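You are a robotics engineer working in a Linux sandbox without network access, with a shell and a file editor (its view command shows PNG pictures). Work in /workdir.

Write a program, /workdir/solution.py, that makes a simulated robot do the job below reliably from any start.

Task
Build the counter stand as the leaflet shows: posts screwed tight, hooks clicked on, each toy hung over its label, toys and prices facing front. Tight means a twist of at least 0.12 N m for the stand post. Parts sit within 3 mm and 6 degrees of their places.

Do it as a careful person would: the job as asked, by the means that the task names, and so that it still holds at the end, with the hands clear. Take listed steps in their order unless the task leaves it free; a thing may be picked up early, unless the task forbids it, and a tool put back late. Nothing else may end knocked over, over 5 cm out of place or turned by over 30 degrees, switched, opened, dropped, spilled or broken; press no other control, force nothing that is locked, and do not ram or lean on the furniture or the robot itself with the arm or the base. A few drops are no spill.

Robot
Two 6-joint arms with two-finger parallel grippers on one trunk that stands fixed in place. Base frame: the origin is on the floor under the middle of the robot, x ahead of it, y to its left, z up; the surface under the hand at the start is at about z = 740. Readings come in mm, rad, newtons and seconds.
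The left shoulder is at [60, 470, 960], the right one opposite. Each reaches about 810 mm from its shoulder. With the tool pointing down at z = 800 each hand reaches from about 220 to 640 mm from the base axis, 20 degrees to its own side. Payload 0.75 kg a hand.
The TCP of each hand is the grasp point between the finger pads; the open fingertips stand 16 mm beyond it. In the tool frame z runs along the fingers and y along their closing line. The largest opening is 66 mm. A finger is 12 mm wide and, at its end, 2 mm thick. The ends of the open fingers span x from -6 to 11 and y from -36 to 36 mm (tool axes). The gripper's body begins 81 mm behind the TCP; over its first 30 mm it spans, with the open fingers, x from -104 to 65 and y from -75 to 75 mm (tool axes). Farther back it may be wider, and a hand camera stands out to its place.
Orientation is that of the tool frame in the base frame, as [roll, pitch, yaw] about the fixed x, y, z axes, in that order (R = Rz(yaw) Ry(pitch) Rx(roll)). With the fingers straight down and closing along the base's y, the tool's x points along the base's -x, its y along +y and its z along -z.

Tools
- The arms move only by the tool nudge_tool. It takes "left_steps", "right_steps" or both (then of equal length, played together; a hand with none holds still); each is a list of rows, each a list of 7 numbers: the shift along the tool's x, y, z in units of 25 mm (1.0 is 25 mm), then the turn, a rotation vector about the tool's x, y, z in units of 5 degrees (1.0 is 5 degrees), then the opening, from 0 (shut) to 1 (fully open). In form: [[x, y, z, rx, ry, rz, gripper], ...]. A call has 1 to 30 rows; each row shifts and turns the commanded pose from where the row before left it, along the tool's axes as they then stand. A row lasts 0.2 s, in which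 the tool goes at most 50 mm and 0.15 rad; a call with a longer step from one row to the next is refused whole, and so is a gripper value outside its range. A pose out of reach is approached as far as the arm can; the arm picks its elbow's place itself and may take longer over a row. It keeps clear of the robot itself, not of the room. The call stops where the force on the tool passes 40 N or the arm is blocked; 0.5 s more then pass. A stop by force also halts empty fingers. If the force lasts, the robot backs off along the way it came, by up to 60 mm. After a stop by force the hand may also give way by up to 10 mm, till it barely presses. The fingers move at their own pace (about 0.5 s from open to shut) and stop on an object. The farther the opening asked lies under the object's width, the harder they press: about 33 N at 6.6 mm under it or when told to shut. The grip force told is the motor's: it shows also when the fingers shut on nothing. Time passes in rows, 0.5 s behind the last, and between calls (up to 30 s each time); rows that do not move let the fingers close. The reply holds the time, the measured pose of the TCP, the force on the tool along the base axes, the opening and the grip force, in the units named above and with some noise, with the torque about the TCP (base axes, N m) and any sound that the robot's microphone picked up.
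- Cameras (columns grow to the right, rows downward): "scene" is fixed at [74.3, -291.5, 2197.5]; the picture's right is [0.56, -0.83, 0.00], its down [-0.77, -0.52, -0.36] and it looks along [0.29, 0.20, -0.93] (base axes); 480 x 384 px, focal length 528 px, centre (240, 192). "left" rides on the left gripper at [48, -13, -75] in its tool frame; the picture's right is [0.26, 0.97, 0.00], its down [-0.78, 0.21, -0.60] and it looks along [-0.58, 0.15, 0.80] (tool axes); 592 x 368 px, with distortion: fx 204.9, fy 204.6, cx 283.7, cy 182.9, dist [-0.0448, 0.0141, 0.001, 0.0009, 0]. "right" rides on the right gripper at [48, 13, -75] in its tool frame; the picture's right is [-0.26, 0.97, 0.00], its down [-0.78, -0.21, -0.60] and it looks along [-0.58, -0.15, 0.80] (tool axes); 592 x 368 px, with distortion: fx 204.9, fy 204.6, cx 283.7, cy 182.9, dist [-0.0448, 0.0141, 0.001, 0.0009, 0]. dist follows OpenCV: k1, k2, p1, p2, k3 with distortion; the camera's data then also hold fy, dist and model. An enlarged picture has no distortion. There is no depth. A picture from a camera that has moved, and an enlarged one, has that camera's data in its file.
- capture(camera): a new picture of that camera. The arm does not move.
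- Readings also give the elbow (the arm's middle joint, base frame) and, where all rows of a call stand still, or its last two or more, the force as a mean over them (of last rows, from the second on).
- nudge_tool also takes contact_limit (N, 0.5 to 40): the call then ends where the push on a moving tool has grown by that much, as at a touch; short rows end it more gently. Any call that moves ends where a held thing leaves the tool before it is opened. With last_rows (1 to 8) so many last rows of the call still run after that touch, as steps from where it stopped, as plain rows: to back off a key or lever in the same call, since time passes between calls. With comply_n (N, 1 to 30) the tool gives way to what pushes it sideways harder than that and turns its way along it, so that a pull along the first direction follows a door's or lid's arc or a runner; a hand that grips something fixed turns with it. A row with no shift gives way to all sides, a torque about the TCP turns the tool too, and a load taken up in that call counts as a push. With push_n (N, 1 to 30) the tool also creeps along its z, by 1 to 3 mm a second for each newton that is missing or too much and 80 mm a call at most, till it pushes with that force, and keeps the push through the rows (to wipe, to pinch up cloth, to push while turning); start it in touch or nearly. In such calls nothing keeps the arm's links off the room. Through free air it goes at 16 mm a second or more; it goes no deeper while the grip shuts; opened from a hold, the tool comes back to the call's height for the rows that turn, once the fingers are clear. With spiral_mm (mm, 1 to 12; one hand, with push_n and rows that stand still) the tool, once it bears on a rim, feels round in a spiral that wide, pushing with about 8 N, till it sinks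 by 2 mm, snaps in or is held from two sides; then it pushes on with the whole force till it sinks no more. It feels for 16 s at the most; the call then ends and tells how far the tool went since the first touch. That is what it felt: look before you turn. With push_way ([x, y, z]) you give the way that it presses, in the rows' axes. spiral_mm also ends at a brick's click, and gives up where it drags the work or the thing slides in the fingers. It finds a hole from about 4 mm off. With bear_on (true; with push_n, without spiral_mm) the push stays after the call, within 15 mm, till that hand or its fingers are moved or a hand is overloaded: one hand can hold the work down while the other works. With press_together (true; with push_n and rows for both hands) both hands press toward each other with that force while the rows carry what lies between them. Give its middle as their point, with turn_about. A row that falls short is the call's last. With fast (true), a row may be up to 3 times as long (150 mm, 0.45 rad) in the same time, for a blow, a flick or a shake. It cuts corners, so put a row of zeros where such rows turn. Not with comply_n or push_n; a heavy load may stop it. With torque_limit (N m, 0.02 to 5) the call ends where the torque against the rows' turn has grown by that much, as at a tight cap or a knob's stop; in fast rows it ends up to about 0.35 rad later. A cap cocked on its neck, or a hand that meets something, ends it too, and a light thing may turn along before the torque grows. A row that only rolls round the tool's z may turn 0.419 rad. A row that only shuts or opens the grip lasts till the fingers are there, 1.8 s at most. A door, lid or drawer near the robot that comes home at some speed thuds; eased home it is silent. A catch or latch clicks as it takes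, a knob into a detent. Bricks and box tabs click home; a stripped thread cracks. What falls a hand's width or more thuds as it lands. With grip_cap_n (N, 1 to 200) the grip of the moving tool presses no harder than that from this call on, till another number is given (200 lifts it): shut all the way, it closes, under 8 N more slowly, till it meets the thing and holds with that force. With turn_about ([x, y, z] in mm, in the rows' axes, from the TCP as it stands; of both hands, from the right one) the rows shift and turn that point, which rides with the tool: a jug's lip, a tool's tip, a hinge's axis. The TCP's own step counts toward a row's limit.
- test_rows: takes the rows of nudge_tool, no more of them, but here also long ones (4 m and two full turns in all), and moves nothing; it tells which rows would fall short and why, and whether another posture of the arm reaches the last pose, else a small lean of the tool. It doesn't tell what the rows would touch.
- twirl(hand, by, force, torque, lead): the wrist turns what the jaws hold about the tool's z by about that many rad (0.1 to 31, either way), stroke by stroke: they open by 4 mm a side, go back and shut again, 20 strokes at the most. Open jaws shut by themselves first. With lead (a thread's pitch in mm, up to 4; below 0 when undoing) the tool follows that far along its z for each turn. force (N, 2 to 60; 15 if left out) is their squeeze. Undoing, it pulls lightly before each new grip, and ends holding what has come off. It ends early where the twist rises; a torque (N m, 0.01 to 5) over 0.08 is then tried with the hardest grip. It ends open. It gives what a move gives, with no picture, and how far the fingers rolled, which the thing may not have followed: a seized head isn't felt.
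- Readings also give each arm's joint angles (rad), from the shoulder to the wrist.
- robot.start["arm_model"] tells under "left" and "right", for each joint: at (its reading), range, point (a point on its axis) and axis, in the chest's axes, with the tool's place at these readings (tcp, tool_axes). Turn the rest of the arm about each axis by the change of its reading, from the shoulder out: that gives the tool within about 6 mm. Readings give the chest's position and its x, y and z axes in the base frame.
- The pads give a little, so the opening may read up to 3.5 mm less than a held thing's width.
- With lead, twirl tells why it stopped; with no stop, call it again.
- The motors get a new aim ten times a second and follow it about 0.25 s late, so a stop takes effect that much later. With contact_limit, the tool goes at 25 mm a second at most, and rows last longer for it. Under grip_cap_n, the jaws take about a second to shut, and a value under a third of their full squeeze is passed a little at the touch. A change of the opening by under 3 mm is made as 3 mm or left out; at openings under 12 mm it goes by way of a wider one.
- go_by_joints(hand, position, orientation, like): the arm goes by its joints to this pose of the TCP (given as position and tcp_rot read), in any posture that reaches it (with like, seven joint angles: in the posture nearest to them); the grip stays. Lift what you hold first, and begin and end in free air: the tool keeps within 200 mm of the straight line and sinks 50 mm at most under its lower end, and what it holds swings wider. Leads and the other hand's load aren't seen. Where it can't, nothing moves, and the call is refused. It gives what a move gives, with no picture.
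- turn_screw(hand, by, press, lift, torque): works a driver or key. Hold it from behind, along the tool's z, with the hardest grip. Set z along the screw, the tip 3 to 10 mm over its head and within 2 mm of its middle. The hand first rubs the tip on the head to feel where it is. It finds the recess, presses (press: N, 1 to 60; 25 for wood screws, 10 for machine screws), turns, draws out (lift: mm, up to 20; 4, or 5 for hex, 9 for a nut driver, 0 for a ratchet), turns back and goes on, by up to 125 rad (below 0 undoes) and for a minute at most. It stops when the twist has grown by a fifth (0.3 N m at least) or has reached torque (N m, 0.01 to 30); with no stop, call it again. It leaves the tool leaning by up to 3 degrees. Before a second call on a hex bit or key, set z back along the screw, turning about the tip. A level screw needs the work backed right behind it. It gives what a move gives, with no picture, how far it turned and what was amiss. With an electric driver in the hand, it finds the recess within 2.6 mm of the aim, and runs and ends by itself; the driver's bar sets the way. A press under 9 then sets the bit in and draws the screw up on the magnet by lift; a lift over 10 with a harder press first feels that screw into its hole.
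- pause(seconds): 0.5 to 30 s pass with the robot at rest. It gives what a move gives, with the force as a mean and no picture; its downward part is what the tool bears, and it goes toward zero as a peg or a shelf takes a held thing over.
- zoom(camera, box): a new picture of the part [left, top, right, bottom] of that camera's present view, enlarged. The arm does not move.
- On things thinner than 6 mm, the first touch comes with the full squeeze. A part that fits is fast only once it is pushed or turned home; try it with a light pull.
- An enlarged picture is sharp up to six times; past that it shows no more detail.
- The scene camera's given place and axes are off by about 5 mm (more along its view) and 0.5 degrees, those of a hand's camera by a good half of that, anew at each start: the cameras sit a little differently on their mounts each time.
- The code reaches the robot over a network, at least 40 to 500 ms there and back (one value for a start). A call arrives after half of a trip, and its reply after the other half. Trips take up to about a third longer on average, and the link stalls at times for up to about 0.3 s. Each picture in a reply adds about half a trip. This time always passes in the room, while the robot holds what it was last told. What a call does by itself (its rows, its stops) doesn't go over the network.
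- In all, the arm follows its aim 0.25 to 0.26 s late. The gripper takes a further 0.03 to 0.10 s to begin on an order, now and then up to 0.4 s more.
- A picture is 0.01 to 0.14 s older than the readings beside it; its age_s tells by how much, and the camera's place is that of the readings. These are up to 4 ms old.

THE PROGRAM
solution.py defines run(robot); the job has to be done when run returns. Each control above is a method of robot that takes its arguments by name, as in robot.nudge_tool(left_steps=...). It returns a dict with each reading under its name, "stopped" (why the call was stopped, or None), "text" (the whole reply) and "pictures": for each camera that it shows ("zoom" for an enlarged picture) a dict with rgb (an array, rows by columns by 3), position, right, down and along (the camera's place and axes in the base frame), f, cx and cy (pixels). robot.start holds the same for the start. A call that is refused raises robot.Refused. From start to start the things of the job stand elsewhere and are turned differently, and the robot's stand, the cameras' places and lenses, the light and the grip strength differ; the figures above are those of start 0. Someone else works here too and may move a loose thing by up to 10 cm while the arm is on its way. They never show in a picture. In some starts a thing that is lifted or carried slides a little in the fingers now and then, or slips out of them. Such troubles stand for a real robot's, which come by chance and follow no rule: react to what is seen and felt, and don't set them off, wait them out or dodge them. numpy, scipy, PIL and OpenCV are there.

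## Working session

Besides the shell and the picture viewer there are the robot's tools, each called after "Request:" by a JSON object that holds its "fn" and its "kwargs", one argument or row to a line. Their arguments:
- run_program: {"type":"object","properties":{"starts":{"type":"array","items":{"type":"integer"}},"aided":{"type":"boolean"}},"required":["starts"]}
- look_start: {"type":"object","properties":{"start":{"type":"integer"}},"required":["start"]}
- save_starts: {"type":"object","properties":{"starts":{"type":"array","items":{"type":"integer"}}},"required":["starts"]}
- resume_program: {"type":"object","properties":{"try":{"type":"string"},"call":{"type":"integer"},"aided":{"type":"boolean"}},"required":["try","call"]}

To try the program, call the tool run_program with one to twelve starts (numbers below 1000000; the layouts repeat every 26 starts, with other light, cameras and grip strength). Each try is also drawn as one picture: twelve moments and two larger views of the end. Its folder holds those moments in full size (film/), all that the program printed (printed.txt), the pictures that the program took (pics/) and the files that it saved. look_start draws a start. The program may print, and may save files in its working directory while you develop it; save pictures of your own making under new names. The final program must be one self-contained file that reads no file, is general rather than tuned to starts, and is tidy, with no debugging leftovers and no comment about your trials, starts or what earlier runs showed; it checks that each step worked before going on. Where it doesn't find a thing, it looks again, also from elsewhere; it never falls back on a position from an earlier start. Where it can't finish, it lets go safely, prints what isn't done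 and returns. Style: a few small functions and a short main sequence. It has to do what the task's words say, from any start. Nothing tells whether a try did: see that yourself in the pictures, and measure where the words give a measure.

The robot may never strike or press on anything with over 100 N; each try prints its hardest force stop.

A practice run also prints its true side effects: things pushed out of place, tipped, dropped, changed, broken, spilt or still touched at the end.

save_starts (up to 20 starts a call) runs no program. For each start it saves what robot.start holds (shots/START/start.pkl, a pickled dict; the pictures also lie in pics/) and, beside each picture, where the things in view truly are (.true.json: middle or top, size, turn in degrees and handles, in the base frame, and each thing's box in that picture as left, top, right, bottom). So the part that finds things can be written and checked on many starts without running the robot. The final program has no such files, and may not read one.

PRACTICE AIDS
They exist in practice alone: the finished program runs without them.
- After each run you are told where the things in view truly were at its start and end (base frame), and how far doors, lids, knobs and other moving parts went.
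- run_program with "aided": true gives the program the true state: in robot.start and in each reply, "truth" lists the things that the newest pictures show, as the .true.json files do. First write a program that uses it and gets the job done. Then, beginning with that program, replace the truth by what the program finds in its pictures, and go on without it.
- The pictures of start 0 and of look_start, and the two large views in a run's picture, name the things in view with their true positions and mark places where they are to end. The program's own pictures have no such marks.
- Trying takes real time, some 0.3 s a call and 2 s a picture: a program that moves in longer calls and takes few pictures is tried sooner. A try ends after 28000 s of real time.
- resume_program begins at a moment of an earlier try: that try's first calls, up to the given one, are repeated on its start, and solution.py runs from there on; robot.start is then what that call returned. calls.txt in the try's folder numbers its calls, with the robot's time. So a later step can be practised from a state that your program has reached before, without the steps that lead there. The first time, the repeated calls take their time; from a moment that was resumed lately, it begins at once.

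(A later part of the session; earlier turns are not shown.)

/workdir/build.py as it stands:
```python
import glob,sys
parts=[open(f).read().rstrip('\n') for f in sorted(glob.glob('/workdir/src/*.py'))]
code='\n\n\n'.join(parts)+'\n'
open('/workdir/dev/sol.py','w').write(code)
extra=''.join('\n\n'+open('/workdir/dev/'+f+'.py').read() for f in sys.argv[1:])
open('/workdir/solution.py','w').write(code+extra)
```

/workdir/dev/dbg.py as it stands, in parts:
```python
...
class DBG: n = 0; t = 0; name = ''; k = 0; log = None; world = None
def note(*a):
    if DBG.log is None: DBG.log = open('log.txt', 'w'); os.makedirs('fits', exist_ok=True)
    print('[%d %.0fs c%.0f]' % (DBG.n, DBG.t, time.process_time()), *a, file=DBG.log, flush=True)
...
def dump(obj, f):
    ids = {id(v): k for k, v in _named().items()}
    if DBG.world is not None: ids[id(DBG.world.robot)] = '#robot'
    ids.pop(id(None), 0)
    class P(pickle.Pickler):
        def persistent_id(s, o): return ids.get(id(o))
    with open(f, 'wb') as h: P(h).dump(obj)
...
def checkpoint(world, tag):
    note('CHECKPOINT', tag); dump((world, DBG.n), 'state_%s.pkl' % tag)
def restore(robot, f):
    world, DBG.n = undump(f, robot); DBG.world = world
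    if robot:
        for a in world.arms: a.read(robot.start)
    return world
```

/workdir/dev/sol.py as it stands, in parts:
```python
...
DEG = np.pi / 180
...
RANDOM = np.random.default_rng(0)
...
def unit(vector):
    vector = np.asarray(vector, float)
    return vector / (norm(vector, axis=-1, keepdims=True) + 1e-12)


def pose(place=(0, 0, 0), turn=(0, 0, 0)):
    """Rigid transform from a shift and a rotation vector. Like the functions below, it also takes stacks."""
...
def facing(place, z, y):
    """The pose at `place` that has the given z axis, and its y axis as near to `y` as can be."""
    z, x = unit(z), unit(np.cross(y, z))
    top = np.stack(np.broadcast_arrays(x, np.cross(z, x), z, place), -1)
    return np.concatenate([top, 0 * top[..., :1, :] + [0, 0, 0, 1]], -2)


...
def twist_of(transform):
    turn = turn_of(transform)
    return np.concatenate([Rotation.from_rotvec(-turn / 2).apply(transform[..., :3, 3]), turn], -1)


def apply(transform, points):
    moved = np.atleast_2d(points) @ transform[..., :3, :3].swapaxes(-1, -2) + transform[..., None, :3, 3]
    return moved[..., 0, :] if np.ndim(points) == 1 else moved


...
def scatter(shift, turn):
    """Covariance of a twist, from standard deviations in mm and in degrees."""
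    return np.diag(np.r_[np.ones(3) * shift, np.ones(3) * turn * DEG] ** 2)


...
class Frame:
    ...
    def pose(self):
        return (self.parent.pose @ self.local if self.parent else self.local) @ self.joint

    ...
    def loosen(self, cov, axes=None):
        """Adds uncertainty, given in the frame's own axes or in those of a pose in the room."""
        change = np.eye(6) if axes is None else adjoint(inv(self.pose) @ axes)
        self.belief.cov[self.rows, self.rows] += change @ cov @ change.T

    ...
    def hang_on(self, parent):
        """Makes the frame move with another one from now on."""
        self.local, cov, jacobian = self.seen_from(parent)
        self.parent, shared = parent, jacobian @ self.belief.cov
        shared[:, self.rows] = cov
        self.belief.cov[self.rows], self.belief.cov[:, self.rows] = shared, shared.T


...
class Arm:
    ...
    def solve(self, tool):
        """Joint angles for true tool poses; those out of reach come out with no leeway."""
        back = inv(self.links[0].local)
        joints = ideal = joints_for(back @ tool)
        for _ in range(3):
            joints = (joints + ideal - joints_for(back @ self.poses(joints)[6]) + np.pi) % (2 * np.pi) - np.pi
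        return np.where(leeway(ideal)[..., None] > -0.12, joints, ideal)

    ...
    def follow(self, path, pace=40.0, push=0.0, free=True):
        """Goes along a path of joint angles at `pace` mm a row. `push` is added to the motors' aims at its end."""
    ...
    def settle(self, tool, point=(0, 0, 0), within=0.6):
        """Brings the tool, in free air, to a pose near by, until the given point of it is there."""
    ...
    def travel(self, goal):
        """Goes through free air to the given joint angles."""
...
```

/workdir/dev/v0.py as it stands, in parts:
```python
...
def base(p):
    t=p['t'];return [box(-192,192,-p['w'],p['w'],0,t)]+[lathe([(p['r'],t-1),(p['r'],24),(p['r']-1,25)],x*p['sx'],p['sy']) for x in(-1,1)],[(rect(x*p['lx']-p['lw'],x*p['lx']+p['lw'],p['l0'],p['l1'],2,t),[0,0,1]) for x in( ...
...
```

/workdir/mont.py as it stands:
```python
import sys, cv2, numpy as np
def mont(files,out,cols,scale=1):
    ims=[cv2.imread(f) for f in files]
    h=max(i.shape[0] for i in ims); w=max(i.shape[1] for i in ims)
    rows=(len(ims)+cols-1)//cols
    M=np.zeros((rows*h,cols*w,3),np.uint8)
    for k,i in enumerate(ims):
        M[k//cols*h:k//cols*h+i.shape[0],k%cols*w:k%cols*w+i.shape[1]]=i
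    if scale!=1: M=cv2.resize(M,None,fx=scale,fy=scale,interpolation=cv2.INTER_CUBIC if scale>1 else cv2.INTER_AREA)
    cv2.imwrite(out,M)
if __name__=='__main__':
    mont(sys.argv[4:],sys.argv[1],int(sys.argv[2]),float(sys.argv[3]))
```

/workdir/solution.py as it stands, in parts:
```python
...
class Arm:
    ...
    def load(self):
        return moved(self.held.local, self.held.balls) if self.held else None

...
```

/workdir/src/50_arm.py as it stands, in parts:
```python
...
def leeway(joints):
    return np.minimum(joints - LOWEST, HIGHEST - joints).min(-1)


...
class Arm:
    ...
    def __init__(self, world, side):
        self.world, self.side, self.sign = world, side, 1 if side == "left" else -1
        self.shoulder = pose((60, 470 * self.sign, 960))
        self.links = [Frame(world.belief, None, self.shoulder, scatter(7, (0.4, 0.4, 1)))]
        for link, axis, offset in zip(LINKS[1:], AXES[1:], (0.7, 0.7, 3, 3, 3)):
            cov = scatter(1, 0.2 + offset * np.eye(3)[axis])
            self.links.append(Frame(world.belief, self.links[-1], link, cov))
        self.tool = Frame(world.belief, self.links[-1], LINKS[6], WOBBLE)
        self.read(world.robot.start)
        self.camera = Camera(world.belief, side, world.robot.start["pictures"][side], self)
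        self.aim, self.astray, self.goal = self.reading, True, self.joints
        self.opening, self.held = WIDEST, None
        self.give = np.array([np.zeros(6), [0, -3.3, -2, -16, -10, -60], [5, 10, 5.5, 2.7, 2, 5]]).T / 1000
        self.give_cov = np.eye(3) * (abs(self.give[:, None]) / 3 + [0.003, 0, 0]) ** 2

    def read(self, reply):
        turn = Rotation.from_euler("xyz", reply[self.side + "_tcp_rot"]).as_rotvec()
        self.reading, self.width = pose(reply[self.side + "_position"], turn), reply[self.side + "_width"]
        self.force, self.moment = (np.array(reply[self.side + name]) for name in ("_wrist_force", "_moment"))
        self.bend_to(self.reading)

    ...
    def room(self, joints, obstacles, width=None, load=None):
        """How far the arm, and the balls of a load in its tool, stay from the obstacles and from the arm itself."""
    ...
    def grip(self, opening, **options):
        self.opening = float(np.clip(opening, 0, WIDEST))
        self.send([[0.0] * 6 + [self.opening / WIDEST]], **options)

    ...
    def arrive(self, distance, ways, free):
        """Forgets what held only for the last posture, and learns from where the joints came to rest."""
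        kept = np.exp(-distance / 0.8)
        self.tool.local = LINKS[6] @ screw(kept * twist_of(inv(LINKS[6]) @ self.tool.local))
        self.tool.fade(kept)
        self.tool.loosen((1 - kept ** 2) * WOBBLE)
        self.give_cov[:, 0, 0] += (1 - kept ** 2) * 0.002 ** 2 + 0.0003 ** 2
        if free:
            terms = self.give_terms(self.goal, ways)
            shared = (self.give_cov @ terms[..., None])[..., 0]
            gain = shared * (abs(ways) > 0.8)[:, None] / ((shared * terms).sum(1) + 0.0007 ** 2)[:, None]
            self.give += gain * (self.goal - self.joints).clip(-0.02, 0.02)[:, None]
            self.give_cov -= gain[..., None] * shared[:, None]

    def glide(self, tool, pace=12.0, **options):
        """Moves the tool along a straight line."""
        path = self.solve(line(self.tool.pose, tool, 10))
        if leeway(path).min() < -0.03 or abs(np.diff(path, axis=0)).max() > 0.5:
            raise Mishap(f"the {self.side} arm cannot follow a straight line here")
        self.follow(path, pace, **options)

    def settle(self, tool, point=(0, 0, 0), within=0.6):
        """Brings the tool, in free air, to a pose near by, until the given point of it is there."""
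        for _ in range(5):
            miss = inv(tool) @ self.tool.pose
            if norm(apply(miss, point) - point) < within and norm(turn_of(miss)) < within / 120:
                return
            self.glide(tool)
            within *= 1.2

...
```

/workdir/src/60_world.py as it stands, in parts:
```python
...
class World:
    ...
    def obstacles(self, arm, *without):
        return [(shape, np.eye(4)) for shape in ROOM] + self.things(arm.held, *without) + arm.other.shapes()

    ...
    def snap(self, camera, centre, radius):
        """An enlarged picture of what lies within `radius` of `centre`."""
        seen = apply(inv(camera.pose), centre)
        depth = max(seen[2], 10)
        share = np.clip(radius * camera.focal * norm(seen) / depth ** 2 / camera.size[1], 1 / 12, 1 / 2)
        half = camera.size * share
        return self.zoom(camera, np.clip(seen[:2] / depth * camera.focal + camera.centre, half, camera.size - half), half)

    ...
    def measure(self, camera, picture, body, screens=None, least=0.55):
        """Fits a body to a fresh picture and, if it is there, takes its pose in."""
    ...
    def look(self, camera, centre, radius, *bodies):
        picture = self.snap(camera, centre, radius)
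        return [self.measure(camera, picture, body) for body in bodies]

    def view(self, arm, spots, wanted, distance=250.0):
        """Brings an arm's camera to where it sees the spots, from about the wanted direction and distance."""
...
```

```bash
cd /workdir; cat > tmp/s1.py <<'E'
import sys;sys.path.insert(0,'/workdir')
from solution import *
D=pickle.load(open('runs/010_start5/servo.pkl','rb'))
g=np.array([np.zeros(6), [0, -3.3, -2, -16, -10, -60], [5, 10, 5.5, 2.7, 2, 5]]).T
for side in('right','left'):
    d=[x for x in D if x[0]==side and x[1]<20]
    T=np.array([x[8] for x in d]);off=(T*g).sum(-1)+np.array([x[4]-x[5] for x in d])*1e3;Q=np.array([x[4] for x in d])
    for j in range(6):
        A=T[:,j];c=np.linalg.lstsq(A,off[:,j],rcond=1e-6)[0];r=off[:,j]-A@c
        A2=np.c_[A,A[:,2]*abs(A[:,1])];c2=np.linalg.lstsq(A2,off[:,j],rcond=1e-6)[0]
        print(side,j,c,'%.1f'%r.std(),c2,'%.1f'%(off[:,j]-A2@c2).std(),r.round(0))
for x in D[10:36]: print(x[1],((x[5]-x[4])*1e3).round(0),(x[4]-x[3][-2]),x[4])
E
python tmp/s1.py | sed -E 's/ +/ /g'
```

```text
right 0 [-0.93 0. 4.3 ] 2.1 [-0.93 0. 4.3 0. ] 2.1 [-0. 2. 2. -0. -3. -0. -5. 1. 3. 1. -2. 0. -1. 2. 0. 3. 2. -2. -2. -0.]
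right 1 [-1.68 -2.48 12.95] 2.6 [-6.6 -1.93 4.83 1.11] 2.4 [ 6. 1. -1. -2. -0. 1. -3. -2. 0. -4. -1. 2. -1. 4. 5. 2. -1. -3. -1. -3.]
right 2 [24.23 -9.37 6.69] 3.3 [ 27.88 -10.27 -12.38 5.35] 3.1 [-6. -0. -1. -1. -1. 0. 1. 1. 3. 2. 6. -2. 2. -5. -6. -2. 4. 2. 6. -1.]
right 3 [ 1.92 -15.91 2.22] 2.4 [ 1.81 -12.35 1.65 5.44] 2.3 [-1. 3. -6. -2. -1. -1. 4. -2. 2. 1. 4. -3. -1. 1. -0. -1. -2. -1. 1. 4.]
right 4 [-0.54 -9.11 1.89] 2.9 [-0.54 -8.32 0.39 8.49] 2.8 [ 3. 1. 3. -1. -2. -2. 0. -1. 2. -2. -4. -4. 0. -4. 5. 7. -1. 0. -0. -1.]
right 5 [-0.72 22.7 4.63] 3.0 [-0.74 22.16 4.58 2.13] 3.0 [ 4. -0. 4. 4. -2. 2. -9. -3. -1. 1. -1. -1. 1. -2. 0. -2. 3. 2. 2. -3.]
left 0 [-0.15 0. 4.81] 1.7 [-0.15 0. 4.81 0. ] 1.7 [ 2. -2. 1. 1. -0. 1. -3. 1. 1. 2. 2. -1. -2. 3. -0. 0. -0. -2. -3. -1.]
left 1 [-1.34 -2.3 8.89] 2.4 [-1.3 -2.48 5.84 0.71] 2.1 [-1. -0. 0. -3. 3. -4. 1. -0. -0. -3. 3. -1. 3. -4. -1. 1. 2. 0. 5. -1.]
left 2 [-8.1 -0.75 6.93] 4.2 [-26.17 4.23 33.87 -7.51] 3.8 [ 0. 5. -5. 2. -5. 5. 1. -1. -1. 9. 1. 1. 0. 3. 2. -3. 1. -2. -10. -4.]
left 3 [ 0.29 -10.8 1.34] 3.8 [ 0.32 -9.05 -0.1 9.71] 3.6 [-3. 1. 1. 3. 0. 1. -2. -1. 0. -1. -1. -1. 12. 2. -2. -2. -8. 4. 2. -4.]
left 4 [-1.02 -3.75 2.53] 2.2 [-1.23 -6.17 3.34 -5.91] 2.2 [ 2. 0. 0. 2. -0. -3. -2. 1. -2. -4. -3. 1. 2. -2. 3. 3. -3. 1. 3. 0.]
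left 5 [-1.48 67.59 5.63] 3.5 [-1.64 53.15 3.98 75.24] 3.4 [ 3. 0. -1. -1. -1. 1. 0. 0. 2. -2. 2. -1. -10. -1. 3. 3. 3. -3. -5. 8.]
10 [ 3. 2. -3. -6. 4. 5.] [-0.7 -0.53 0.31 -0.42 -0.4 1.19] [ 0.16 -0.05 1.73 -0.6 0.93 -0.64]
11 [ 2. -10. 6. 1. 5. 2.] [ 0.88 0.57 -0.53 0.7 0.35 -0.78] [ 1.04 0.52 1.2 0.1 1.28 -1.41]
12 [ 2. -7. 3. -2. 0. -1.] [ 0.11 0.03 -0.31 -0.24 0.03 -1.12] [ 1.16 0.54 0.9 -0.14 1.31 -2.53]
13 [-2. -5. 6. -4. 4. 3.] [-0.26 -0.08 0.37 -0.12 -0.15 0.11] [ 0.9 0.46 1.27 -0.26 1.16 -2.42]
14 [ 0. -14. 10. -1. -5. 4.] [-0.34 0.4 -0.47 1.2 -0.09 -0.34] [ 0.55 0.86 0.8 0.93 1.07 -2.75]
15 [-3. -0. 1. -2. -7. 2.] [-0.1 -1.06 1.08 -1.18 0.63 0.09] [ 0.45 -0.22 1.89 -0.25 1.7 -2.66]
16 [ 0. -7. -2. -1. 1. -6.] [ 0.39 0.82 -0.77 -0.72 -0.02 0.25] [ 0.83 0.6 1.13 -0.98 1.67 -2.41]
17 [ 2. 2. -0. -0. 0. 1.] [-0.59 -0.22 0.32 1.26 -0.68 0.19] [ 0.24 0.37 1.44 0.28 1. -2.23]
18 [ 4. -8. -0. -3. 1. 1.] [ 0.73 0.52 -0.67 -0.72 -0.17 0.43] [ 0.97 0.9 0.77 -0.44 0.82 -1.8 ]
19 [ 0. 1. 2. -5. 1. 4.] [-0.48 -0.28 0.47 0.19 0.07 -0.22] [ 0.5 0.61 1.24 -0.25 0.9 -2.01]
20 [ 0. -2. 7. -2. -1. 7.] [-0.16 -0.17 -0.09 0. 0.25 0.56] [ 0.34 0.44 1.16 -0.25 1.15 -1.45]
21 [-1. -3. -0. 3. 4. -1.] [-0.11 -0.43 0.82 0.3 -0.21 -0.74] [ 0.23 0.01 1.99 0.05 0.94 -2.18]
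22 [-1. -2. -5. -2. 3. -4.] [ 0.45 0.46 -0.45 0.05 -0.22 -0.47] [ 0.68 0.47 1.53 0.1 0.73 -2.65]
23 [-4. -3. 3. 3. 1. -5.] [-1.04 -0.61 0.63 0.49 0.97 0.55] [-0.37 -0.15 2.16 0.59 1.7 -2.1 ]
24 [-2. -4. 5. 3. 0. -5.] [ 1.26 0.31 -0.39 -0.92 -1.01 0.68] [ 0.89 0.16 1.77 -0.32 0.69 -1.43]
25 [-4. -7. -2. -0. 4. -3.] [-0.4 0.43 -0.95 0.05 1.09 -0.63] [ 0.49 0.58 0.82 -0.26 1.78 -2.06]
26 [ 1. -13. 7. -4. 3. 2.] [ 0.27 0.23 0.11 0.53 -0.82 -0.54] [ 0.76 0.81 0.93 0.26 0.97 -2.6 ]
27 [-2. -5. 7. -1. 1. 3.] [-0.33 -0.36 0.29 0.13 0.42 0.35] [ 0.43 0.43 1.22 0.39 1.39 -2.25]
28 [ 2. -10. 6. -4. -6. 7.] [ 0.28 0.05 0.23 -0.09 -0.62 0.55] [ 0.71 0.48 1.46 0.29 0.77 -1.7 ]
29 [ 2. 8. 1. 1. -7. 3.] [-0.77 -0.15 0.22 0.09 -0.24 -0.19] [-0.06 0.32 1.68 0.38 0.53 -1.88]
30 [ 1. -9. 7. 1. -0. -3.] [ 0.35 0.21 -0.35 -0.97 0.62 -0.4 ] [ 0.29 0.53 1.33 -0.59 1.14 -2.28]
31 [-1. -7. 13. -0. -5. -0.] [ 0.2 0.05 -0.21 0.56 -0.37 -0.2 ] [ 0.49 0.54 1.05 -0.01 0.88 -2.54]
32 [-2. -5. 0. 11. 3. -8.] [-0.37 -0.1 0.8 -1.18 -0.59 0.15] [ 0.06 0.3 1.95 -1.15 0.34 -2.45]
33 [ 2. -5. 6. 2. 2. 2.] [ 0. -0.16 -0.06 0.85 0.97 0.66] [ 0.06 0.13 1.9 -0.29 1.32 -1.8 ]
34 [ 3. -2. -7. -0. 0. 0.] [ 0.93 0.6 -0.98 -0.1 0.06 0.97] [ 1. 0.73 0.92 -0.39 1.38 -0.83]
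35 [-5. -7. 7. 3. -7. -4.] [-0.84 -0.95 0.92 -0.01 -0.03 -0.2 ] [ 0.16 -0.22 1.83 -0.4 1.35 -1.03]
```

```bash
cd /workdir; ./lg 010 CHECK; cat > dev/e2.py <<'E'
def run(robot):
    w = restore(robot, '/workdir/runs/010_start5/state_cal.pkl'); L, R = w.arms; a = R
    a.give = np.array([[0,-1.5,0,0,0,0], [0, -2.4, -2.7, -13, -7, 0], [4.5, 12, 6.7, 2, 2, 5]]).T / 1000
    T = facing((420, -300, 900), (.3, .2, -1), Y); q = a.solve(T); a.travel(q)
    for d in (.1, .01):
        for k in range(8):
            a.follow(np.array([a.goal, q + d * (k % 2 == 0)]), free=False)
    note('ramp')
    for k in range(1, 14): a.follow(np.array([a.goal, q - .001 * k]), free=False)
    for k in range(6):
        note('settle'); a.settle(pose(RANDOM.normal(0, 5, 3)) @ T)
E
python build.py dbg e2
```

```text
[43 103s c2] CHECKPOINT cal
[125 286s c5] CHECKPOINT seen
```

Request:
{"fn": "resume_program", "kwargs": {
  "try": "010_start5",
  "call": 43
}}

```text
start 5: the program ran to its end; ended at 190 s after 48 calls; force stops 0; side effects: none; picture: runs/011_start5/film.png
truly, at the start (base frame, mm): stand base middle [525.0, 50.0, 752.0], turned -90.0 degrees; hook bar middle [410.0, 50.0, 765.0], turned -90.0 degrees; yellow toy card middle [592.0, 489.0, 751.0], turned -10.0 degrees; blue toy card middle [269.0, 470.0, 751.0], turned 88.0 degrees; green toy card middle [666.0, 324.0, 751.0], turned 69.0 degrees; pink toy card middle [458.0, 490.0, 755.0], turned -112.0 degrees; price ticket holder middle [285.0, -294.0, 753.0], turned -50.0 degrees; price ticket holder middle [463.0, -347.0, 753.0], turned -50.0 degrees; price ticket holder middle [454.0, -262.0, 753.0], turned 33.0 degrees; price ticket holder middle [274.0, -98.0, 753.0], turned -94.0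 degrees; header sign middle [322.0, 50.0, 770.0], turned -90.0 degrees; stand post middle [585.0, 413.0, 864.0], turned -90.0 degrees; stand post middle [585.0, 337.0, 864.0], turned -90.0 degrees; display hook middle [587.0, -162.0, 750.0], turned 164.0 degrees; display hook middle [556.0, -262.0, 782.0], turned -90.0 degrees; display hook middle [556.0, -308.0, 782.0], turned -90.0 degrees
truly, at the end (base frame, mm): stand base middle [525.0, 50.0, 752.0], turned -90.0 degrees; hook bar middle [410.0, 50.0, 765.0], turned -90.0 degrees; yellow toy card middle [592.0, 489.0, 751.0], turned -10.0 degrees; blue toy card middle [269.0, 470.0, 751.0], turned 88.0 degrees; green toy card middle [666.0, 324.0, 751.0], turned 69.0 degrees; pink toy card middle [458.0, 490.0, 755.0], turned -112.0 degrees; price ticket holder middle [285.0, -294.0, 753.0], turned -50.0 degrees; price ticket holder middle [463.0, -347.0, 753.0], turned -50.0 degrees; price ticket holder middle [454.0, -262.0, 753.0], turned 33.0 degrees; price ticket holder middle [274.0, -98.0, 753.0], turned -94.0 degrees; header sign middle [322.0, 50.0, 770.0], turned -90.0 degrees; stand post middle [585.0, 413.0, 864.0], turned -90.0 degrees; stand post middle [585.0, 337.0, 864.0], turned -90.0 degrees; display hook middle [587.0, -162.0, 750.0], turned 164.0 degrees; display hook middle [556.0, -262.0, 782.0], turned -90.0 degrees; display hook middle [556.0, -308.0, 782.0], turned -90.0 degrees
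```

```bash
cd /workdir; ls runs; ./lg 011
```

```text
002_start1
004_start2
005_start5
006_start21
006_start31
006_start5
007_start5
008_start5
009_start5
010_start5
011_start5
[44 107s c0] move r 2 106.6s tcp [419.6 -299 899.4] miss [-0.4 1 -0.6] dq [2.8 3.6 -3.6 -0.8 5.2 8.8] F [0.3 0.4 0] w 66.0
[45 109s c0] move r 2 2.4s tcp [336.5 -287.6 833.7] miss [-0.5 -2.6 -0.5] dq [-6.4 -3.9 8.1 1.5 -4.9 -12.5] F [-0.1 0.6 -0.8] w 66.0
[46 111s c0] move r 2 2.4s tcp [422.3 -300.2 901.1] miss [2.3 -0.2 1.1] dq [-0.9 1.5 -4.9 -5.9 -2.2 -8.1] F [2.4 1.2 0.5] w 66.0
[47 114s c0] move r 2 2.4s tcp [336.9 -286 834.4] miss [-0.1 -1 0.2] dq [-1.6 -3.9 4.9 -1.1 -5 -5.8] F [1.3 0.6 -0.9] w 66.0
[48 116s c0] move r 2 2.4s tcp [419.2 -300.5 900.5] miss [-0.8 -0.5 0.5] dq [0.3 -5.8 7 -1.6 -6.5 -3.9] F [-0.7 0.3 -0.5] w 66.0
[49 119s c0] move r 2 2.5s tcp [337.2 -287 833.2] miss [0.3 -2 -1] dq [-5.6 -0.6 5.5 0.9 -6.2 -5.4] F [0.1 0.6 -0.9] w 66.0
[50 121s c0] move r 2 2.6s tcp [419.9 -299.4 900.3] miss [-0.1 0.6 0.3] dq [1.3 -1.7 2.1 0.7 -4.4 -2.6] F [0.9 0.4 0.1] w 66.0
[51 124s c0] move r 2 2.5s tcp [335.8 -287.1 833.8] miss [-1.1 -2 -0.4] dq [-1.9 -3.4 6.3 -4.4 -1.3 1.7] F [-0.7 -0.7 -1.6] w 66.0
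[52 126s c0] move r 2 2.4s tcp [419 -301.3 900.8] miss [-1 -1.3 0.8] dq [-1.8 -7.5 7.7 0.2 -4.5 -7.1] F [-1.3 -0.1 0.3] w 66.0
[53 128s c0] move r 2 1.6s tcp [409.9 -298.4 891] miss [-2.4 -0.7 -1.3] dq [1.4 -2.9 8.4 -1.1 -2.3 -2.4] F [-1 -0.2 -0.9] w 66.0
[54 129s c0] move r 2 1.6s tcp [419.8 -300.2 900.2] miss [-0.2 -0.2 0.2] dq [0.6 -4.4 7.1 -1.1 -10.6 -1.5] F [1.4 0.8 -0.3] w 66.0
[55 131s c0] move r 2 1.6s tcp [410.8 -296.9 892.4] miss [-1.5 0.8 0] dq [1.7 -3.1 4.4 5.5 -1.5 -13.4] F [2.2 1.4 -0.4] w 66.0
[56 133s c0] move r 2 1.6s tcp [420 -301.6 900.3] miss [0 -1.6 0.3] dq [-1.8 -5.3 7.1 -5.2 -8.5 -2.2] F [0.4 1.2 -0.8] w 66.0
[57 134s c0] move r 2 1.6s tcp [412 -300.6 891.3] miss [-0.3 -2.9 -1.1] dq [-4.4 -3.2 9 -5.9 -8.2 -4.9] F [0.9 1 0.4] w 66.0
[58 136s c0] move r 2 1.7s tcp [419.8 -299.6 900.6] miss [-0.2 0.4 0.6] dq [2.1 -6 8.2 -1.4 -13.7 1.6] F [0.1 0.4 -0.3] w 66.0
[59 138s c0] move r 2 1.6s tcp [410.2 -300.2 890.1] miss [-2.1 -2.5 -2.3] dq [0 -2.3 11 -10.6 -5.1 6.6] F [-0.4 -1.4 -1.3] w 66.0
[60 139s c0] move r 2 1.6s tcp [420 -301 900.9] miss [0 -1 0.9] dq [-0.4 -6.4 6.7 -5 -8.8 -4.1] F [-1.1 -0.2 0.5] w 66.0
[60 139s c0] ramp
[61 141s c0] move r 2 1.6s tcp [419.9 -300.4 901.9] miss [-0.8 -0.1 1.1] dq [-0.2 -6.5 5.3 2.6 -3.6 -7] F [-0.8 -0.3 -0.4] w 66.0
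[62 142s c0] move r 2 1.6s tcp [421.9 -300.7 902.9] miss [0.4 -0.3 1.3] dq [1.1 -5.5 4.1 -6.3 -7.8 -0.6] F [1.8 1.5 -0.6] w 66.0
[63 144s c0] move r 2 1.6s tcp [423.1 -302 903.5] miss [0.8 -1.3 1.2] dq [-1 -4.3 2.5 -9.2 -4.9 3.4] F [1.7 0.9 -0.3] w 66.0
[64 146s c0] move r 2 1.6s tcp [423.5 -301.7 904.4] miss [0.5 -0.8 1.3] dq [-3.3 -5.3 4 4.1 -6.3 -5.3] F [1.5 0.5 0] w 66.0
[65 147s c0] move r 2 1.6s tcp [423.9 -302.6 905.8] miss [0.1 -1.4 1.9] dq [-2.8 -8.1 5.1 -1.2 -4.6 -8.5] F [0.1 0 -0.1] w 66.0
[66 149s c0] move r 2 1.6s tcp [424.6 -303.2 906.2] miss [0 -1.7 1.5] dq [-1.2 -7.7 5.6 -9 -5 -2.9] F [1.2 0.3 -0.6] w 66.0
[67 150s c0] move r 2 1.6s tcp [424.7 -302.2 906.3] miss [-0.6 -0.5 0.9] dq [-1.2 -6.3 6.3 2.7 -6 -9] F [-0.8 -0.4 0.3] w 66.0
[68 152s c0] move r 2 1.6s tcp [426.1 -303.4 907.3] miss [0 -1.5 1] dq [0 -5 3 -11.4 -1.5 1.6] F [-0.8 -0.2 -0.3] w 66.0
[69 154s c0] move r 2 1.6s tcp [426.8 -302.5 908.5] miss [0 -0.3 1.5] dq [-0.1 -5.5 3 -1.5 -3.7 -3.5] F [1.4 0.5 0.4] w 66.0
[70 155s c0] move r 2 1.6s tcp [427.7 -303.8 909.5] miss [0.1 -1.3 1.7] dq [0.2 -7 3.9 -11 -3.6 4.9] F [0.8 -0.3 0] w 66.0
[71 157s c0] move r 2 1.6s tcp [428.4 -304.8 909.8] miss [0.1 -2.1 1.2] dq [-3.4 -6.2 4.2 -4.7 -2.1 -0.8] F [-1 -0.3 -1.3] w 66.0
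[72 158s c0] move r 2 1.6s tcp [428.7 -304.3 910.4] miss [-0.4 -1.3 0.9] dq [-3 -5.7 4.6 1.3 -2.3 -7.5] F [0.7 1.8 0.4] w 66.0
[73 160s c0] move r 2 1.8s tcp [430.2 -304.9 912.2] miss [0.4 -1.7 2] dq [-1.2 -7.7 3.7 -9.8 -3.6 -0.6] F [0.8 -0.4 -0.5] w 66.0
[73 160s c0] settle
[74 162s c0] move r 3 1.8s tcp [421.8 -305.5 907.1] miss [-1.7 -1.8 0] dq [-2 -5.5 6.1 -1.5 2.2 -12.6] F [0.3 0 -0.1] w 66.0
[75 164s c0] move r 2 1.6s tcp [423.8 -304 906.7] miss [0.4 -0.3 -0.4] dq [-0.6 0 2.4 -0.3 -5.6 -0.7] F [-0.3 -0.1 -0.1] w 66.0
[75 164s c0] settle
[76 165s c0] move r 2 1.7s tcp [423.8 -296 906.4] miss [0.2 -0.2 0.6] dq [-2 -0.7 -1.2 4.3 2 0.7] F [-0.4 -1 -0.2] w 66.0
[77 167s c0] move r 2 1.6s tcp [423.3 -294.4 904.2] miss [-0.3 1.3 -1.6] dq [3.3 5.3 -1.6 0.3 0 5.5] F [-0.3 0.5 -0.6] w 66.0
[78 168s c0] move r 2 1.6s tcp [424 -295.6 906.4] miss [0.4 0.2 0.6] dq [2.5 -0.7 -1.1 -8.3 -0.5 6] F [0.7 0.5 -0.4] w 66.0
[78 168s c0] settle
[79 170s c0] move r 2 1.7s tcp [424 -295.5 900.6] miss [0.1 0.3 0.3] dq [1.5 -0.9 0.6 -2.7 -1.9 0.3] F [0.1 0.8 -1.4] w 66.0
[79 170s c0] settle
[80 172s c0] move r 3 1.7s tcp [412.6 -301.7 896.6] miss [-0.2 -1 0.5] dq [-2 -2.1 0.4 -0.9 3.3 -2.1] F [-0.7 -0.3 -1.2] w 66.0
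[81 174s c0] move r 2 1.7s tcp [412.4 -300 895.1] miss [-0.5 0.7 -1] dq [2.7 2.5 0.3 -1.7 -0.9 11.5] F [-1.3 0.3 -0.6] w 66.0
[82 175s c0] move r 2 1.6s tcp [413.9 -300.8 896.3] miss [1 -0.1 0.1] dq [-0.4 1 -1 -3 -3.1 -1.5] F [0.4 -0.3 -1.3] w 66.0
[83 177s c0] move r 2 1.6s tcp [411.8 -300.7 896.9] miss [-1.1 0 0.8] dq [-0.3 -4.9 3.9 4.6 -0.3 -6.3] F [-1.2 0 -0.7] w 66.0
[84 178s c0] move r 2 1.6s tcp [413.3 -301.4 896.2] miss [0.4 -0.7 0] dq [0.2 -0.1 0 -7.9 -0.5 12] F [0.9 0.1 0.2] w 66.0
[84 178s c0] settle
[85 180s c0] move r 2 1.6s tcp [413 -298 897.2] miss [0.1 0.7 0] dq [-1.4 1.8 -2.5 9.5 2.4 -7.3] F [0.4 0.6 -0.4] w 66.0
[86 182s c1] move r 2 1.7s tcp [413.5 -299 897.4] miss [0.6 -0.3 0.3] dq [-0.2 -1.7 2.7 -2.7 -7.1 5.5] F [0.4 -0.9 -0.6] w 66.0
[87 183s c1] move r 2 1.6s tcp [412 -299.3 897] miss [-0.9 -0.6 -0.1] dq [0 0.2 -1.7 -2.8 8.7 1] F [-1.3 -0.5 -0.6] w 66.0
[88 185s c1] move r 2 1.6s tcp [412.1 -298.6 897.3] miss [-0.8 0.1 0.2] dq [0.6 -0.7 -0.7 0.7 5.5 1.2] F [0.5 0.5 -0.4] w 66.0
[88 185s c1] settle
[89 186s c1] move r 2 1.6s tcp [416.2 -305.6 901.6] miss [1.4 -0.4 0.3] dq [-1 0.3 -0.4 -4 -5.1 -2.1] F [1.3 -0.8 0.2] w 66.0
[90 188s c1] move r 2 1.6s tcp [414.7 -304.3 900.9] miss [-0.2 0.9 -0.5] dq [2 -0.3 3.4 2 -7.3 1.7] F [-0.6 0.5 0.2] w 66.0
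[91 190s c1] move r 2 1.8s tcp [414.4 -305 901.5] miss [-0.5 0.2 0.1] dq [2.8 0 -1.5 -6.4 4.4 4.6] F [-0.2 -0.1 -0.9] w 66.0
```

```bash
cd /workdir; python - <<'E'
f='src/50_arm.py';s=open(f).read()
s=s.replace("[np.zeros(6), [0, -3.3, -2, -16, -10, -60], [5, 10, 5.5, 2.7, 2, 5]]","[[0, -1.5, -1, 0, 0, 0], [0, -2.4, -2.7, -13, -7, 0], [4.5, 11, 6.7, 2, 2, 5]]")
s=s.replace("/ 3 + [0.003, 0, 0]","/ 4 + [0.002, 0, 0]").replace("* 0.002 ** 2 + 0.0003 ** 2","* 0.0015 ** 2 + 0.0004 ** 2").replace("0.0007 ** 2","0.0025 ** 2")
s=s.replace("within=0.6","within=1.2").replace("within *= 1.2","within *= 1.1")
open(f,'w').write(s)
E
cat > dev/x.py <<'E'
def fresh(w):
    for a in w.arms:
        a.give = np.array([[0, -1.5, -1, 0, 0, 0], [0, -2.4, -2.7, -13, -7, 0], [4.5, 11, 6.7, 2, 2, 5]]).T / 1000
        a.give_cov = np.eye(3) * (abs(a.give[:, None]) / 4 + [0.002, 0, 0]) ** 2
def pinch(point, closing, ahead, angles, depth=8):
    return [facing(point, apply(pose(turn=unit(closing) * t * DEG), unit(ahead)), s * unit(closing)) @ pose((-3, 0, -depth)) for t in angles for s in (1, -1)]
def best(a, tools, without, width, back=45, lift=30):
    tools = np.array(tools); W = np.stack([tools @ pose(-back * Z), tools, pose(lift * Z) @ tools], 1); q = a.solve(W); lee = leeway(q).min(1)
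    ok = np.flatnonzero((lee > .03) & (abs(np.diff(q, axis=1)).max((1, 2)) < .8)); sc = np.full(len(tools), -99.)
    if len(ok): sc[ok] = a.room(q[ok].reshape(-1, 6), a.world.obstacles(a, *without), width).reshape(-1, 3).min(1).clip(None, 8) + 10 * lee[ok].clip(None, .4)
    return sc
def park(a): a.travel(a.solve(facing((250, 540 * a.sign, 1120), -Z, Y)))
def shot(w, cam, c, r, name):
    p = w.snap(cam, np.array(c, float), r); cv2.imwrite('%s.png' % name, p.rgb[..., ::-1]); dump((p, cam.pose, [(b.name, b.pose) for b in w.bodies], [a.tool.pose for a in w.arms]), name + '.pkl'); return p
def take(w, a, b, G, opening, back=45, lift=30, **k):
    a.grip(opening); a.travel(a.solve(b.pose @ G @ pose(-back * Z))); c = (b.pose @ G)[:3, 3]
    w.look(a.camera, c, 70, b); a.settle(b.pose @ G @ pose(-back * Z)); a.glide(b.pose @ G); a.settle(b.pose @ G); w.look(a.camera, c, 70, b)
    a.grip(0, **k); note('GRIP', a.width, DBG.reply[a.side + '_gripper_force']); b.hang_on(a.tool); b.loosen(scatter(1.5, 2), a.tool.pose); a.held = b
    a.glide(pose(lift * Z) @ a.tool.pose); w.look(a.camera, a.tool.pose[:3, 3], 80, b)
def drop(w, a, opening, back=45):
    b = a.held; a.grip(opening); a.held = None; b.hang_on(None); b.loosen(scatter(2, 2), pose(b.middle)); a.glide(a.tool.pose @ pose(-back * Z))
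def rel(b, base): return (twist_of(inv(base.pose) @ b.pose)[3:] / DEG).round(1), (inv(base.pose) @ b.pose)[:3, 3].round(1)
E
cat > dev/e3.py <<'E'
def run(robot):
    w = restore(robot, '/workdir/runs/010_start5/state_seen.pkl'); L, R = w.arms; fresh(w); base = w.by['base'][0]; b = w.by['post'][0]; a = L
    S = pose(turn=np.arange(0, 360, 10)[:, None] * DEG * Z)
    g = pinch((0, 0, 120), Y, X, [50], 2)[1]
    k = best(a, b.pose @ S @ g, [b], 45).argmax(); take(w, a, b, S[k] @ g, 45)
    T = base.pose @ pose((-172, 42, 12)) @ S @ inv(b.local); sc = best(a, T, [b], 20); note(sc)
    ok = np.flatnonzero(sc > 0); k = sc.argmax()
    a.travel(a.solve(pose(130 * Z) @ T[k])); foot = b.pose[:3, 3]
    w.view(R, foot[None], (-.5, -1, -.6), 180); w.measure(R.camera, shot(w, R.camera, foot, 25, 'under'), b); w.look(R.camera, b.middle, 120, b)
    goal = lambda h: base.pose @ pose((-172, 42, 12 + h)) @ S[k] @ inv(b.local)
    a.glide(goal(22)); w.look(R.camera, b.pose[:3, 3], 50, base, b); w.look(a.camera, b.pose[:3, 3], 70, base, b); w.look(w.scene, b.pose[:3, 3], 100, base, b)
    a.settle(goal(18), b.local[:3, 3])
    for h in (12, 9, 6, 3, 0):
        a.glide(goal(h), free=False); note('H', h, rel(b, base)); shot(w, R.camera, b.pose[:3, 3], 40, 'h%02d' % h)
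    checkpoint(w, 'on')
    drop(w, a, 45); w.measure(R.camera, shot(w, R.camera, b.pose[:3, 3], 50, 'free'), b); w.look(R.camera, b.middle, 130, base, b); note(rel(b, base))
    checkpoint(w, 'free')
E
python build.py dbg x e3
```

```text
(no output)
```

Request:
{"fn": "resume_program", "kwargs": {
  "try": "010_start5",
  "call": 125
}}

```text
start 5: the program ran to its end; ended at 339 s after 38 calls; force stops 0; side effects: none; picture: runs/012_start5/film.png
truly, at the start (base frame, mm): stand base middle [525.0, 50.0, 752.0], turned -90.0 degrees; hook bar middle [410.0, 50.0, 765.0], turned -90.0 degrees; yellow toy card middle [592.0, 489.0, 751.0], turned -10.0 degrees; blue toy card middle [269.0, 470.0, 751.0], turned 88.0 degrees; green toy card middle [666.0, 324.0, 751.0], turned 69.0 degrees; pink toy card middle [458.0, 490.0, 755.0], turned -112.0 degrees; price ticket holder middle [285.0, -294.0, 753.0], turned -50.0 degrees; price ticket holder middle [463.0, -347.0, 753.0], turned -50.0 degrees; price ticket holder middle [454.0, -262.0, 753.0], turned 33.0 degrees; price ticket holder middle [274.0, -98.0, 753.0], turned -94.0 degrees; header sign middle [322.0, 50.0, 770.0], turned -90.0 degrees; stand post middle [585.0, 413.0, 864.0], turned -90.0 degrees; stand post middle [585.0, 337.0, 864.0], turned -90.0 degrees; display hook middle [587.0, -162.0, 750.0], turned 164.0 degrees; display hook middle [556.0, -262.0, 782.0], turned -90.0 degrees; display hook middle [556.0, -308.0, 782.0], turned -90.0 degrees
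truly, at the end (base frame, mm): stand base middle [525.0, 50.0, 752.0], turned -90.0 degrees; hook bar middle [410.0, 50.0, 765.0], turned -90.0 degrees; yellow toy card middle [592.0, 489.0, 751.0], turned -10.0 degrees; blue toy card middle [269.0, 470.0, 751.0], turned 88.0 degrees; green toy card middle [666.0, 324.0, 751.0], turned 69.0 degrees; pink toy card middle [458.0, 490.0, 755.0], turned -112.0 degrees; price ticket holder middle [463.0, -347.0, 753.0], turned -50.0 degrees; price ticket holder middle [454.0, -262.0, 753.0], turned 33.0 degrees; price ticket holder middle [274.0, -98.0, 753.0], turned -94.0 degrees; header sign middle [322.0, 50.0, 770.0], turned -90.0 degrees; stand post middle [585.0, 413.0, 864.0], turned -90.0 degrees; stand post middle [567.0, 222.0, 866.0], turned -90.0 degrees; display hook middle [587.0, -162.0, 750.0], turned 164.0 degrees; display hook middle [556.0, -262.0, 782.0], turned -90.0 degrees; display hook middle [556.0, -308.0, 782.0], turned -90.0 degrees; display hook middle [560.0, -442.0, 762.0], turned 89.0 degrees
```

```bash
cd /workdir; ./lg 012; cd runs/012*; python ../../mont.py ../../tmp/a.png 3 1 under.png h12.png h06.png h03.png h00.png free.png
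```

```text
[128 294s c0] move l 4 7.4s tcp [554.8 325.5 906.5] miss [0.7 -0.9 -1.1] dq [-0.7 4.3 -3 0.8 -1.7 -4.7] F [2.3 -0.9 -0.2] w 44.9
[129 294s c0] fit l_post0 ok share 0.89 sur 1.2 inno [0.5 -0.6 -0.3 0.2 0.2 0.1] at [584.8 337.5 863.7]
[130 297s c0] move l 6 2.4s tcp [580.8 336.8 874.9] miss [-0.5 0.6 1.6] dq [1.5 -6.7 6.7 3.2 -5.3 -5.6] F [-1 1.2 0.7] w 44.9
[131 299s c0] move l 2 1.7s tcp [581.2 335.7 874] miss [-0.2 -0.5 0.7] dq [-0.4 -1.8 -0.2 -4.3 -0.2 4.7] F [1.2 0 0.6] w 44.9
[132 299s c0] fit l_post0 ok share 0.90 sur 0.1 inno [0.2 -0.1 -0.2 0 0 -0.1] at [584.8 337.5 863.7]
[133 300s c0] GRIP 19.0 26.0
[134 302s c1] move l 5 2.0s tcp [581.8 336.7 901.6] miss [0.1 0.5 -2.8] dq [0.1 7.2 -3.6 -1.2 4.9 1.7] F [0.2 -0.8 -1] w 18.7
[135 302s c1] fit l_post0 FAIL share 0.48 sur 12.1 inno [-0.5 6.9 0.3 0.4 0.1 0.7] at [584 338.1 890.9]
[135 302s c1] [12 12 12 11.38 9.05 -99 -99 -99 -99 -99 -99 -99 -99 -99 -99 -99 -99 -99 -99 -99 -99 -99 -99 9.83 -10.02 -9.54 12 12 12 10.96 9.6
 8.72 8.83 9.84 11.25 12]
[136 305s c1] move l 2 2.8s tcp [561.9 218.8 1000.8] miss [-2.6 -1.7 -1.8] dq [-5 -0.6 4.9 -2 3 -1.8] F [0.4 -0.4 -1.6] w 18.7
[138 312s c1] move r 2 7.8s tcp [525.3 136.2 884.5] miss [1.1 0 2.2] dq [-1.9 -0.3 -6.5 -17.7 -0.9 15.3] F [-0.7 -0.2 0.5] w 66.0
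[139 312s c1] fit r_post0 ok share 0.71 sur 2.7 inno [0.2 2.4 3.1 0.4 0.3 0.5] at [566.7 219.9 993.4]
[140 312s c1] fit r_post0 ok share 0.74 sur 0.2 inno [-0.5 0.2 0.1 0 0 0.4] at [566.7 220.1 993.4]
[141 316s c1] move l 12 3.8s tcp [564 221.9 891.6] miss [0.9 1.4 -0.8] dq [3.8 2.8 -3.9 -6 1.9 8] F [-0.3 1.3 -2.9] w 18.7
[142 316s c1] fit r_base0 FAIL share 0.00 sur 0.0 inno [0 0 0 0 0 0.] at [525.3 49.9 752.5]
[142 316s c1] fit r_post0 ok share 0.90 sur 0.8 inno [0.7 -0.3 -0.7 0 0 -0.2] at [568 222.6 882.6]
[143 316s c1] fit l_base0 FAIL share 0.00 sur 0.0 inno [0 0 0 0 0 -0.] at [525.3 49.9 752.5]
[143 316s c1] fit l_post0 ok share 0.98 sur 2.9 inno [-0.5 -0.4 -1.7 -0.1 -0.4 -0.7] at [567.1 222.8 881.6]
[144 316s c1] fit s_base0 FAIL share 0.00 sur 0.0 inno [0 0 0 0 0 -0.] at [525.3 49.9 752.5]
[144 316s c1] fit s_post0 FAIL share 0.00 sur 0.0 inno [0 0 0 0 0 0.] at [567.1 222.8 881.6]
[145 318s c1] move l 2 2.2s tcp [564.7 222 891] miss [0.8 1.5 0.7] dq [3.2 -2.1 1.7 1 -2.4 -0.7] F [-2.4 1.2 -0.4] w 19.0
[146 320s c1] move l 2 1.6s tcp [565.5 219.6 890.5] miss [1.6 -0.9 0.3] dq [1.9 2.8 -6.8 -5.4 -2.9 5.9] F [3.6 -2.8 -0.8] w 19.0
[147 322s c1] move l 2 1.6s tcp [563.8 221.3 889] miss [-0.1 0.8 -1.2] dq [0 2.4 0.7 3.9 2 -5.5] F [-1.2 1.1 -1.4] w 19.0
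[148 324s c1] move l 2 1.9s tcp [564.8 219.4 891.8] miss [0.9 -1.1 1.6] dq [0.3 -0.2 -5.6 -5 -0.1 4.7] F [2.8 -2.4 -1.2] w 19.0
[149 325s c1] move l 2 1.8s tcp [563.7 221.2 890.1] miss [-0.2 0.7 -0.1] dq [0.4 -0.5 1.5 1.3 1.1 1.5] F [-1.1 -0.1 -1.6] w 19.0
[150 327s c1] move l 2 1.6s tcp [563 221.9 885.1] miss [-0.9 1.3 0.8] dq [0.5 -4.8 5.6 0.8 1.3 -0.5] F [-1.8 1.7 -1.5] w 19.0
[150 327s c1] H 12 (array([0 , 0.1, 0.1]), array([-173.5, 41 , 24.8]))
[152 329s c1] move l 2 1.7s tcp [564 220.4 881] miss [0.1 -0.2 -0.2] dq [0.1 -0.5 2.2 2 -4 -2.2] F [0.1 0.5 -2.4] w 19.0
[152 329s c1] H 9 (array([0.1, -0.1, -0.1]), array([-171.6, 42.3, 20.8]))
[154 330s c1] move l 2 1.8s tcp [564.1 220.4 877.6] miss [0.2 -0.2 -0.7] dq [0.1 0.8 1.4 2.4 -3.5 -1.3] F [2.3 -1.7 -1.6] w 19.0
[154 330s c1] H 6 (array([0.1, 0 , -0.1]), array([-171.8, 42.3, 17.3]))
[156 332s c1] move l 2 1.8s tcp [563.5 220.6 876.2] miss [-0.4 0 1] dq [-0.8 -3.7 4.4 4 -1.8 -2.4] F [0.8 1.4 -1] w 19.0
[156 332s c1] H 3 (array([0.2, 0 , -0.1]), array([-172.1, 41.9, 16]))
[158 334s c1] move l 2 1.8s tcp [563.8 220.6 876.2] miss [-0.1 0 3.9] dq [0.2 -8 0.3 -4.1 2.7 6.8] F [-2.9 0.4 1.5] w 19.0
[158 334s c1] H 0 (array([0.1, -0.1, -0.1]), array([-171.8, 42.1, 15.9]))
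[159 334s c1] CHECKPOINT on
[161 338s c1] move l 6 2.2s tcp [536.8 209.4 912.8] miss [0.2 -1.1 2.1] dq [-1.2 -3.6 0 1 -2.9 0.4] F [-0.2 0.1 -1.6] w 44.9
[162 338s c1] fit r_post0 ok share 0.94 sur 0.1 inno [0 0.1 -0.8 0.2 -0.1 0.1] at [567.5 222 865.2]
[163 338s c1] fit r_base0 FAIL share 0.00 sur 0.0 inno [0 0 0 0 0 0.] at [525.3 49.9 752.5]
[163 338s c1] fit r_post0 ok share 0.93 sur 0.6 inno [-0.5 0.3 0.1 0.5 0.7 0.7] at [567.8 222.3 865.3]
[163 338s c1] (array([0.7, 0.5, 0.7]), array([-173.4, 43.4, 15.3]))
[163 338s c1] CHECKPOINT free
```

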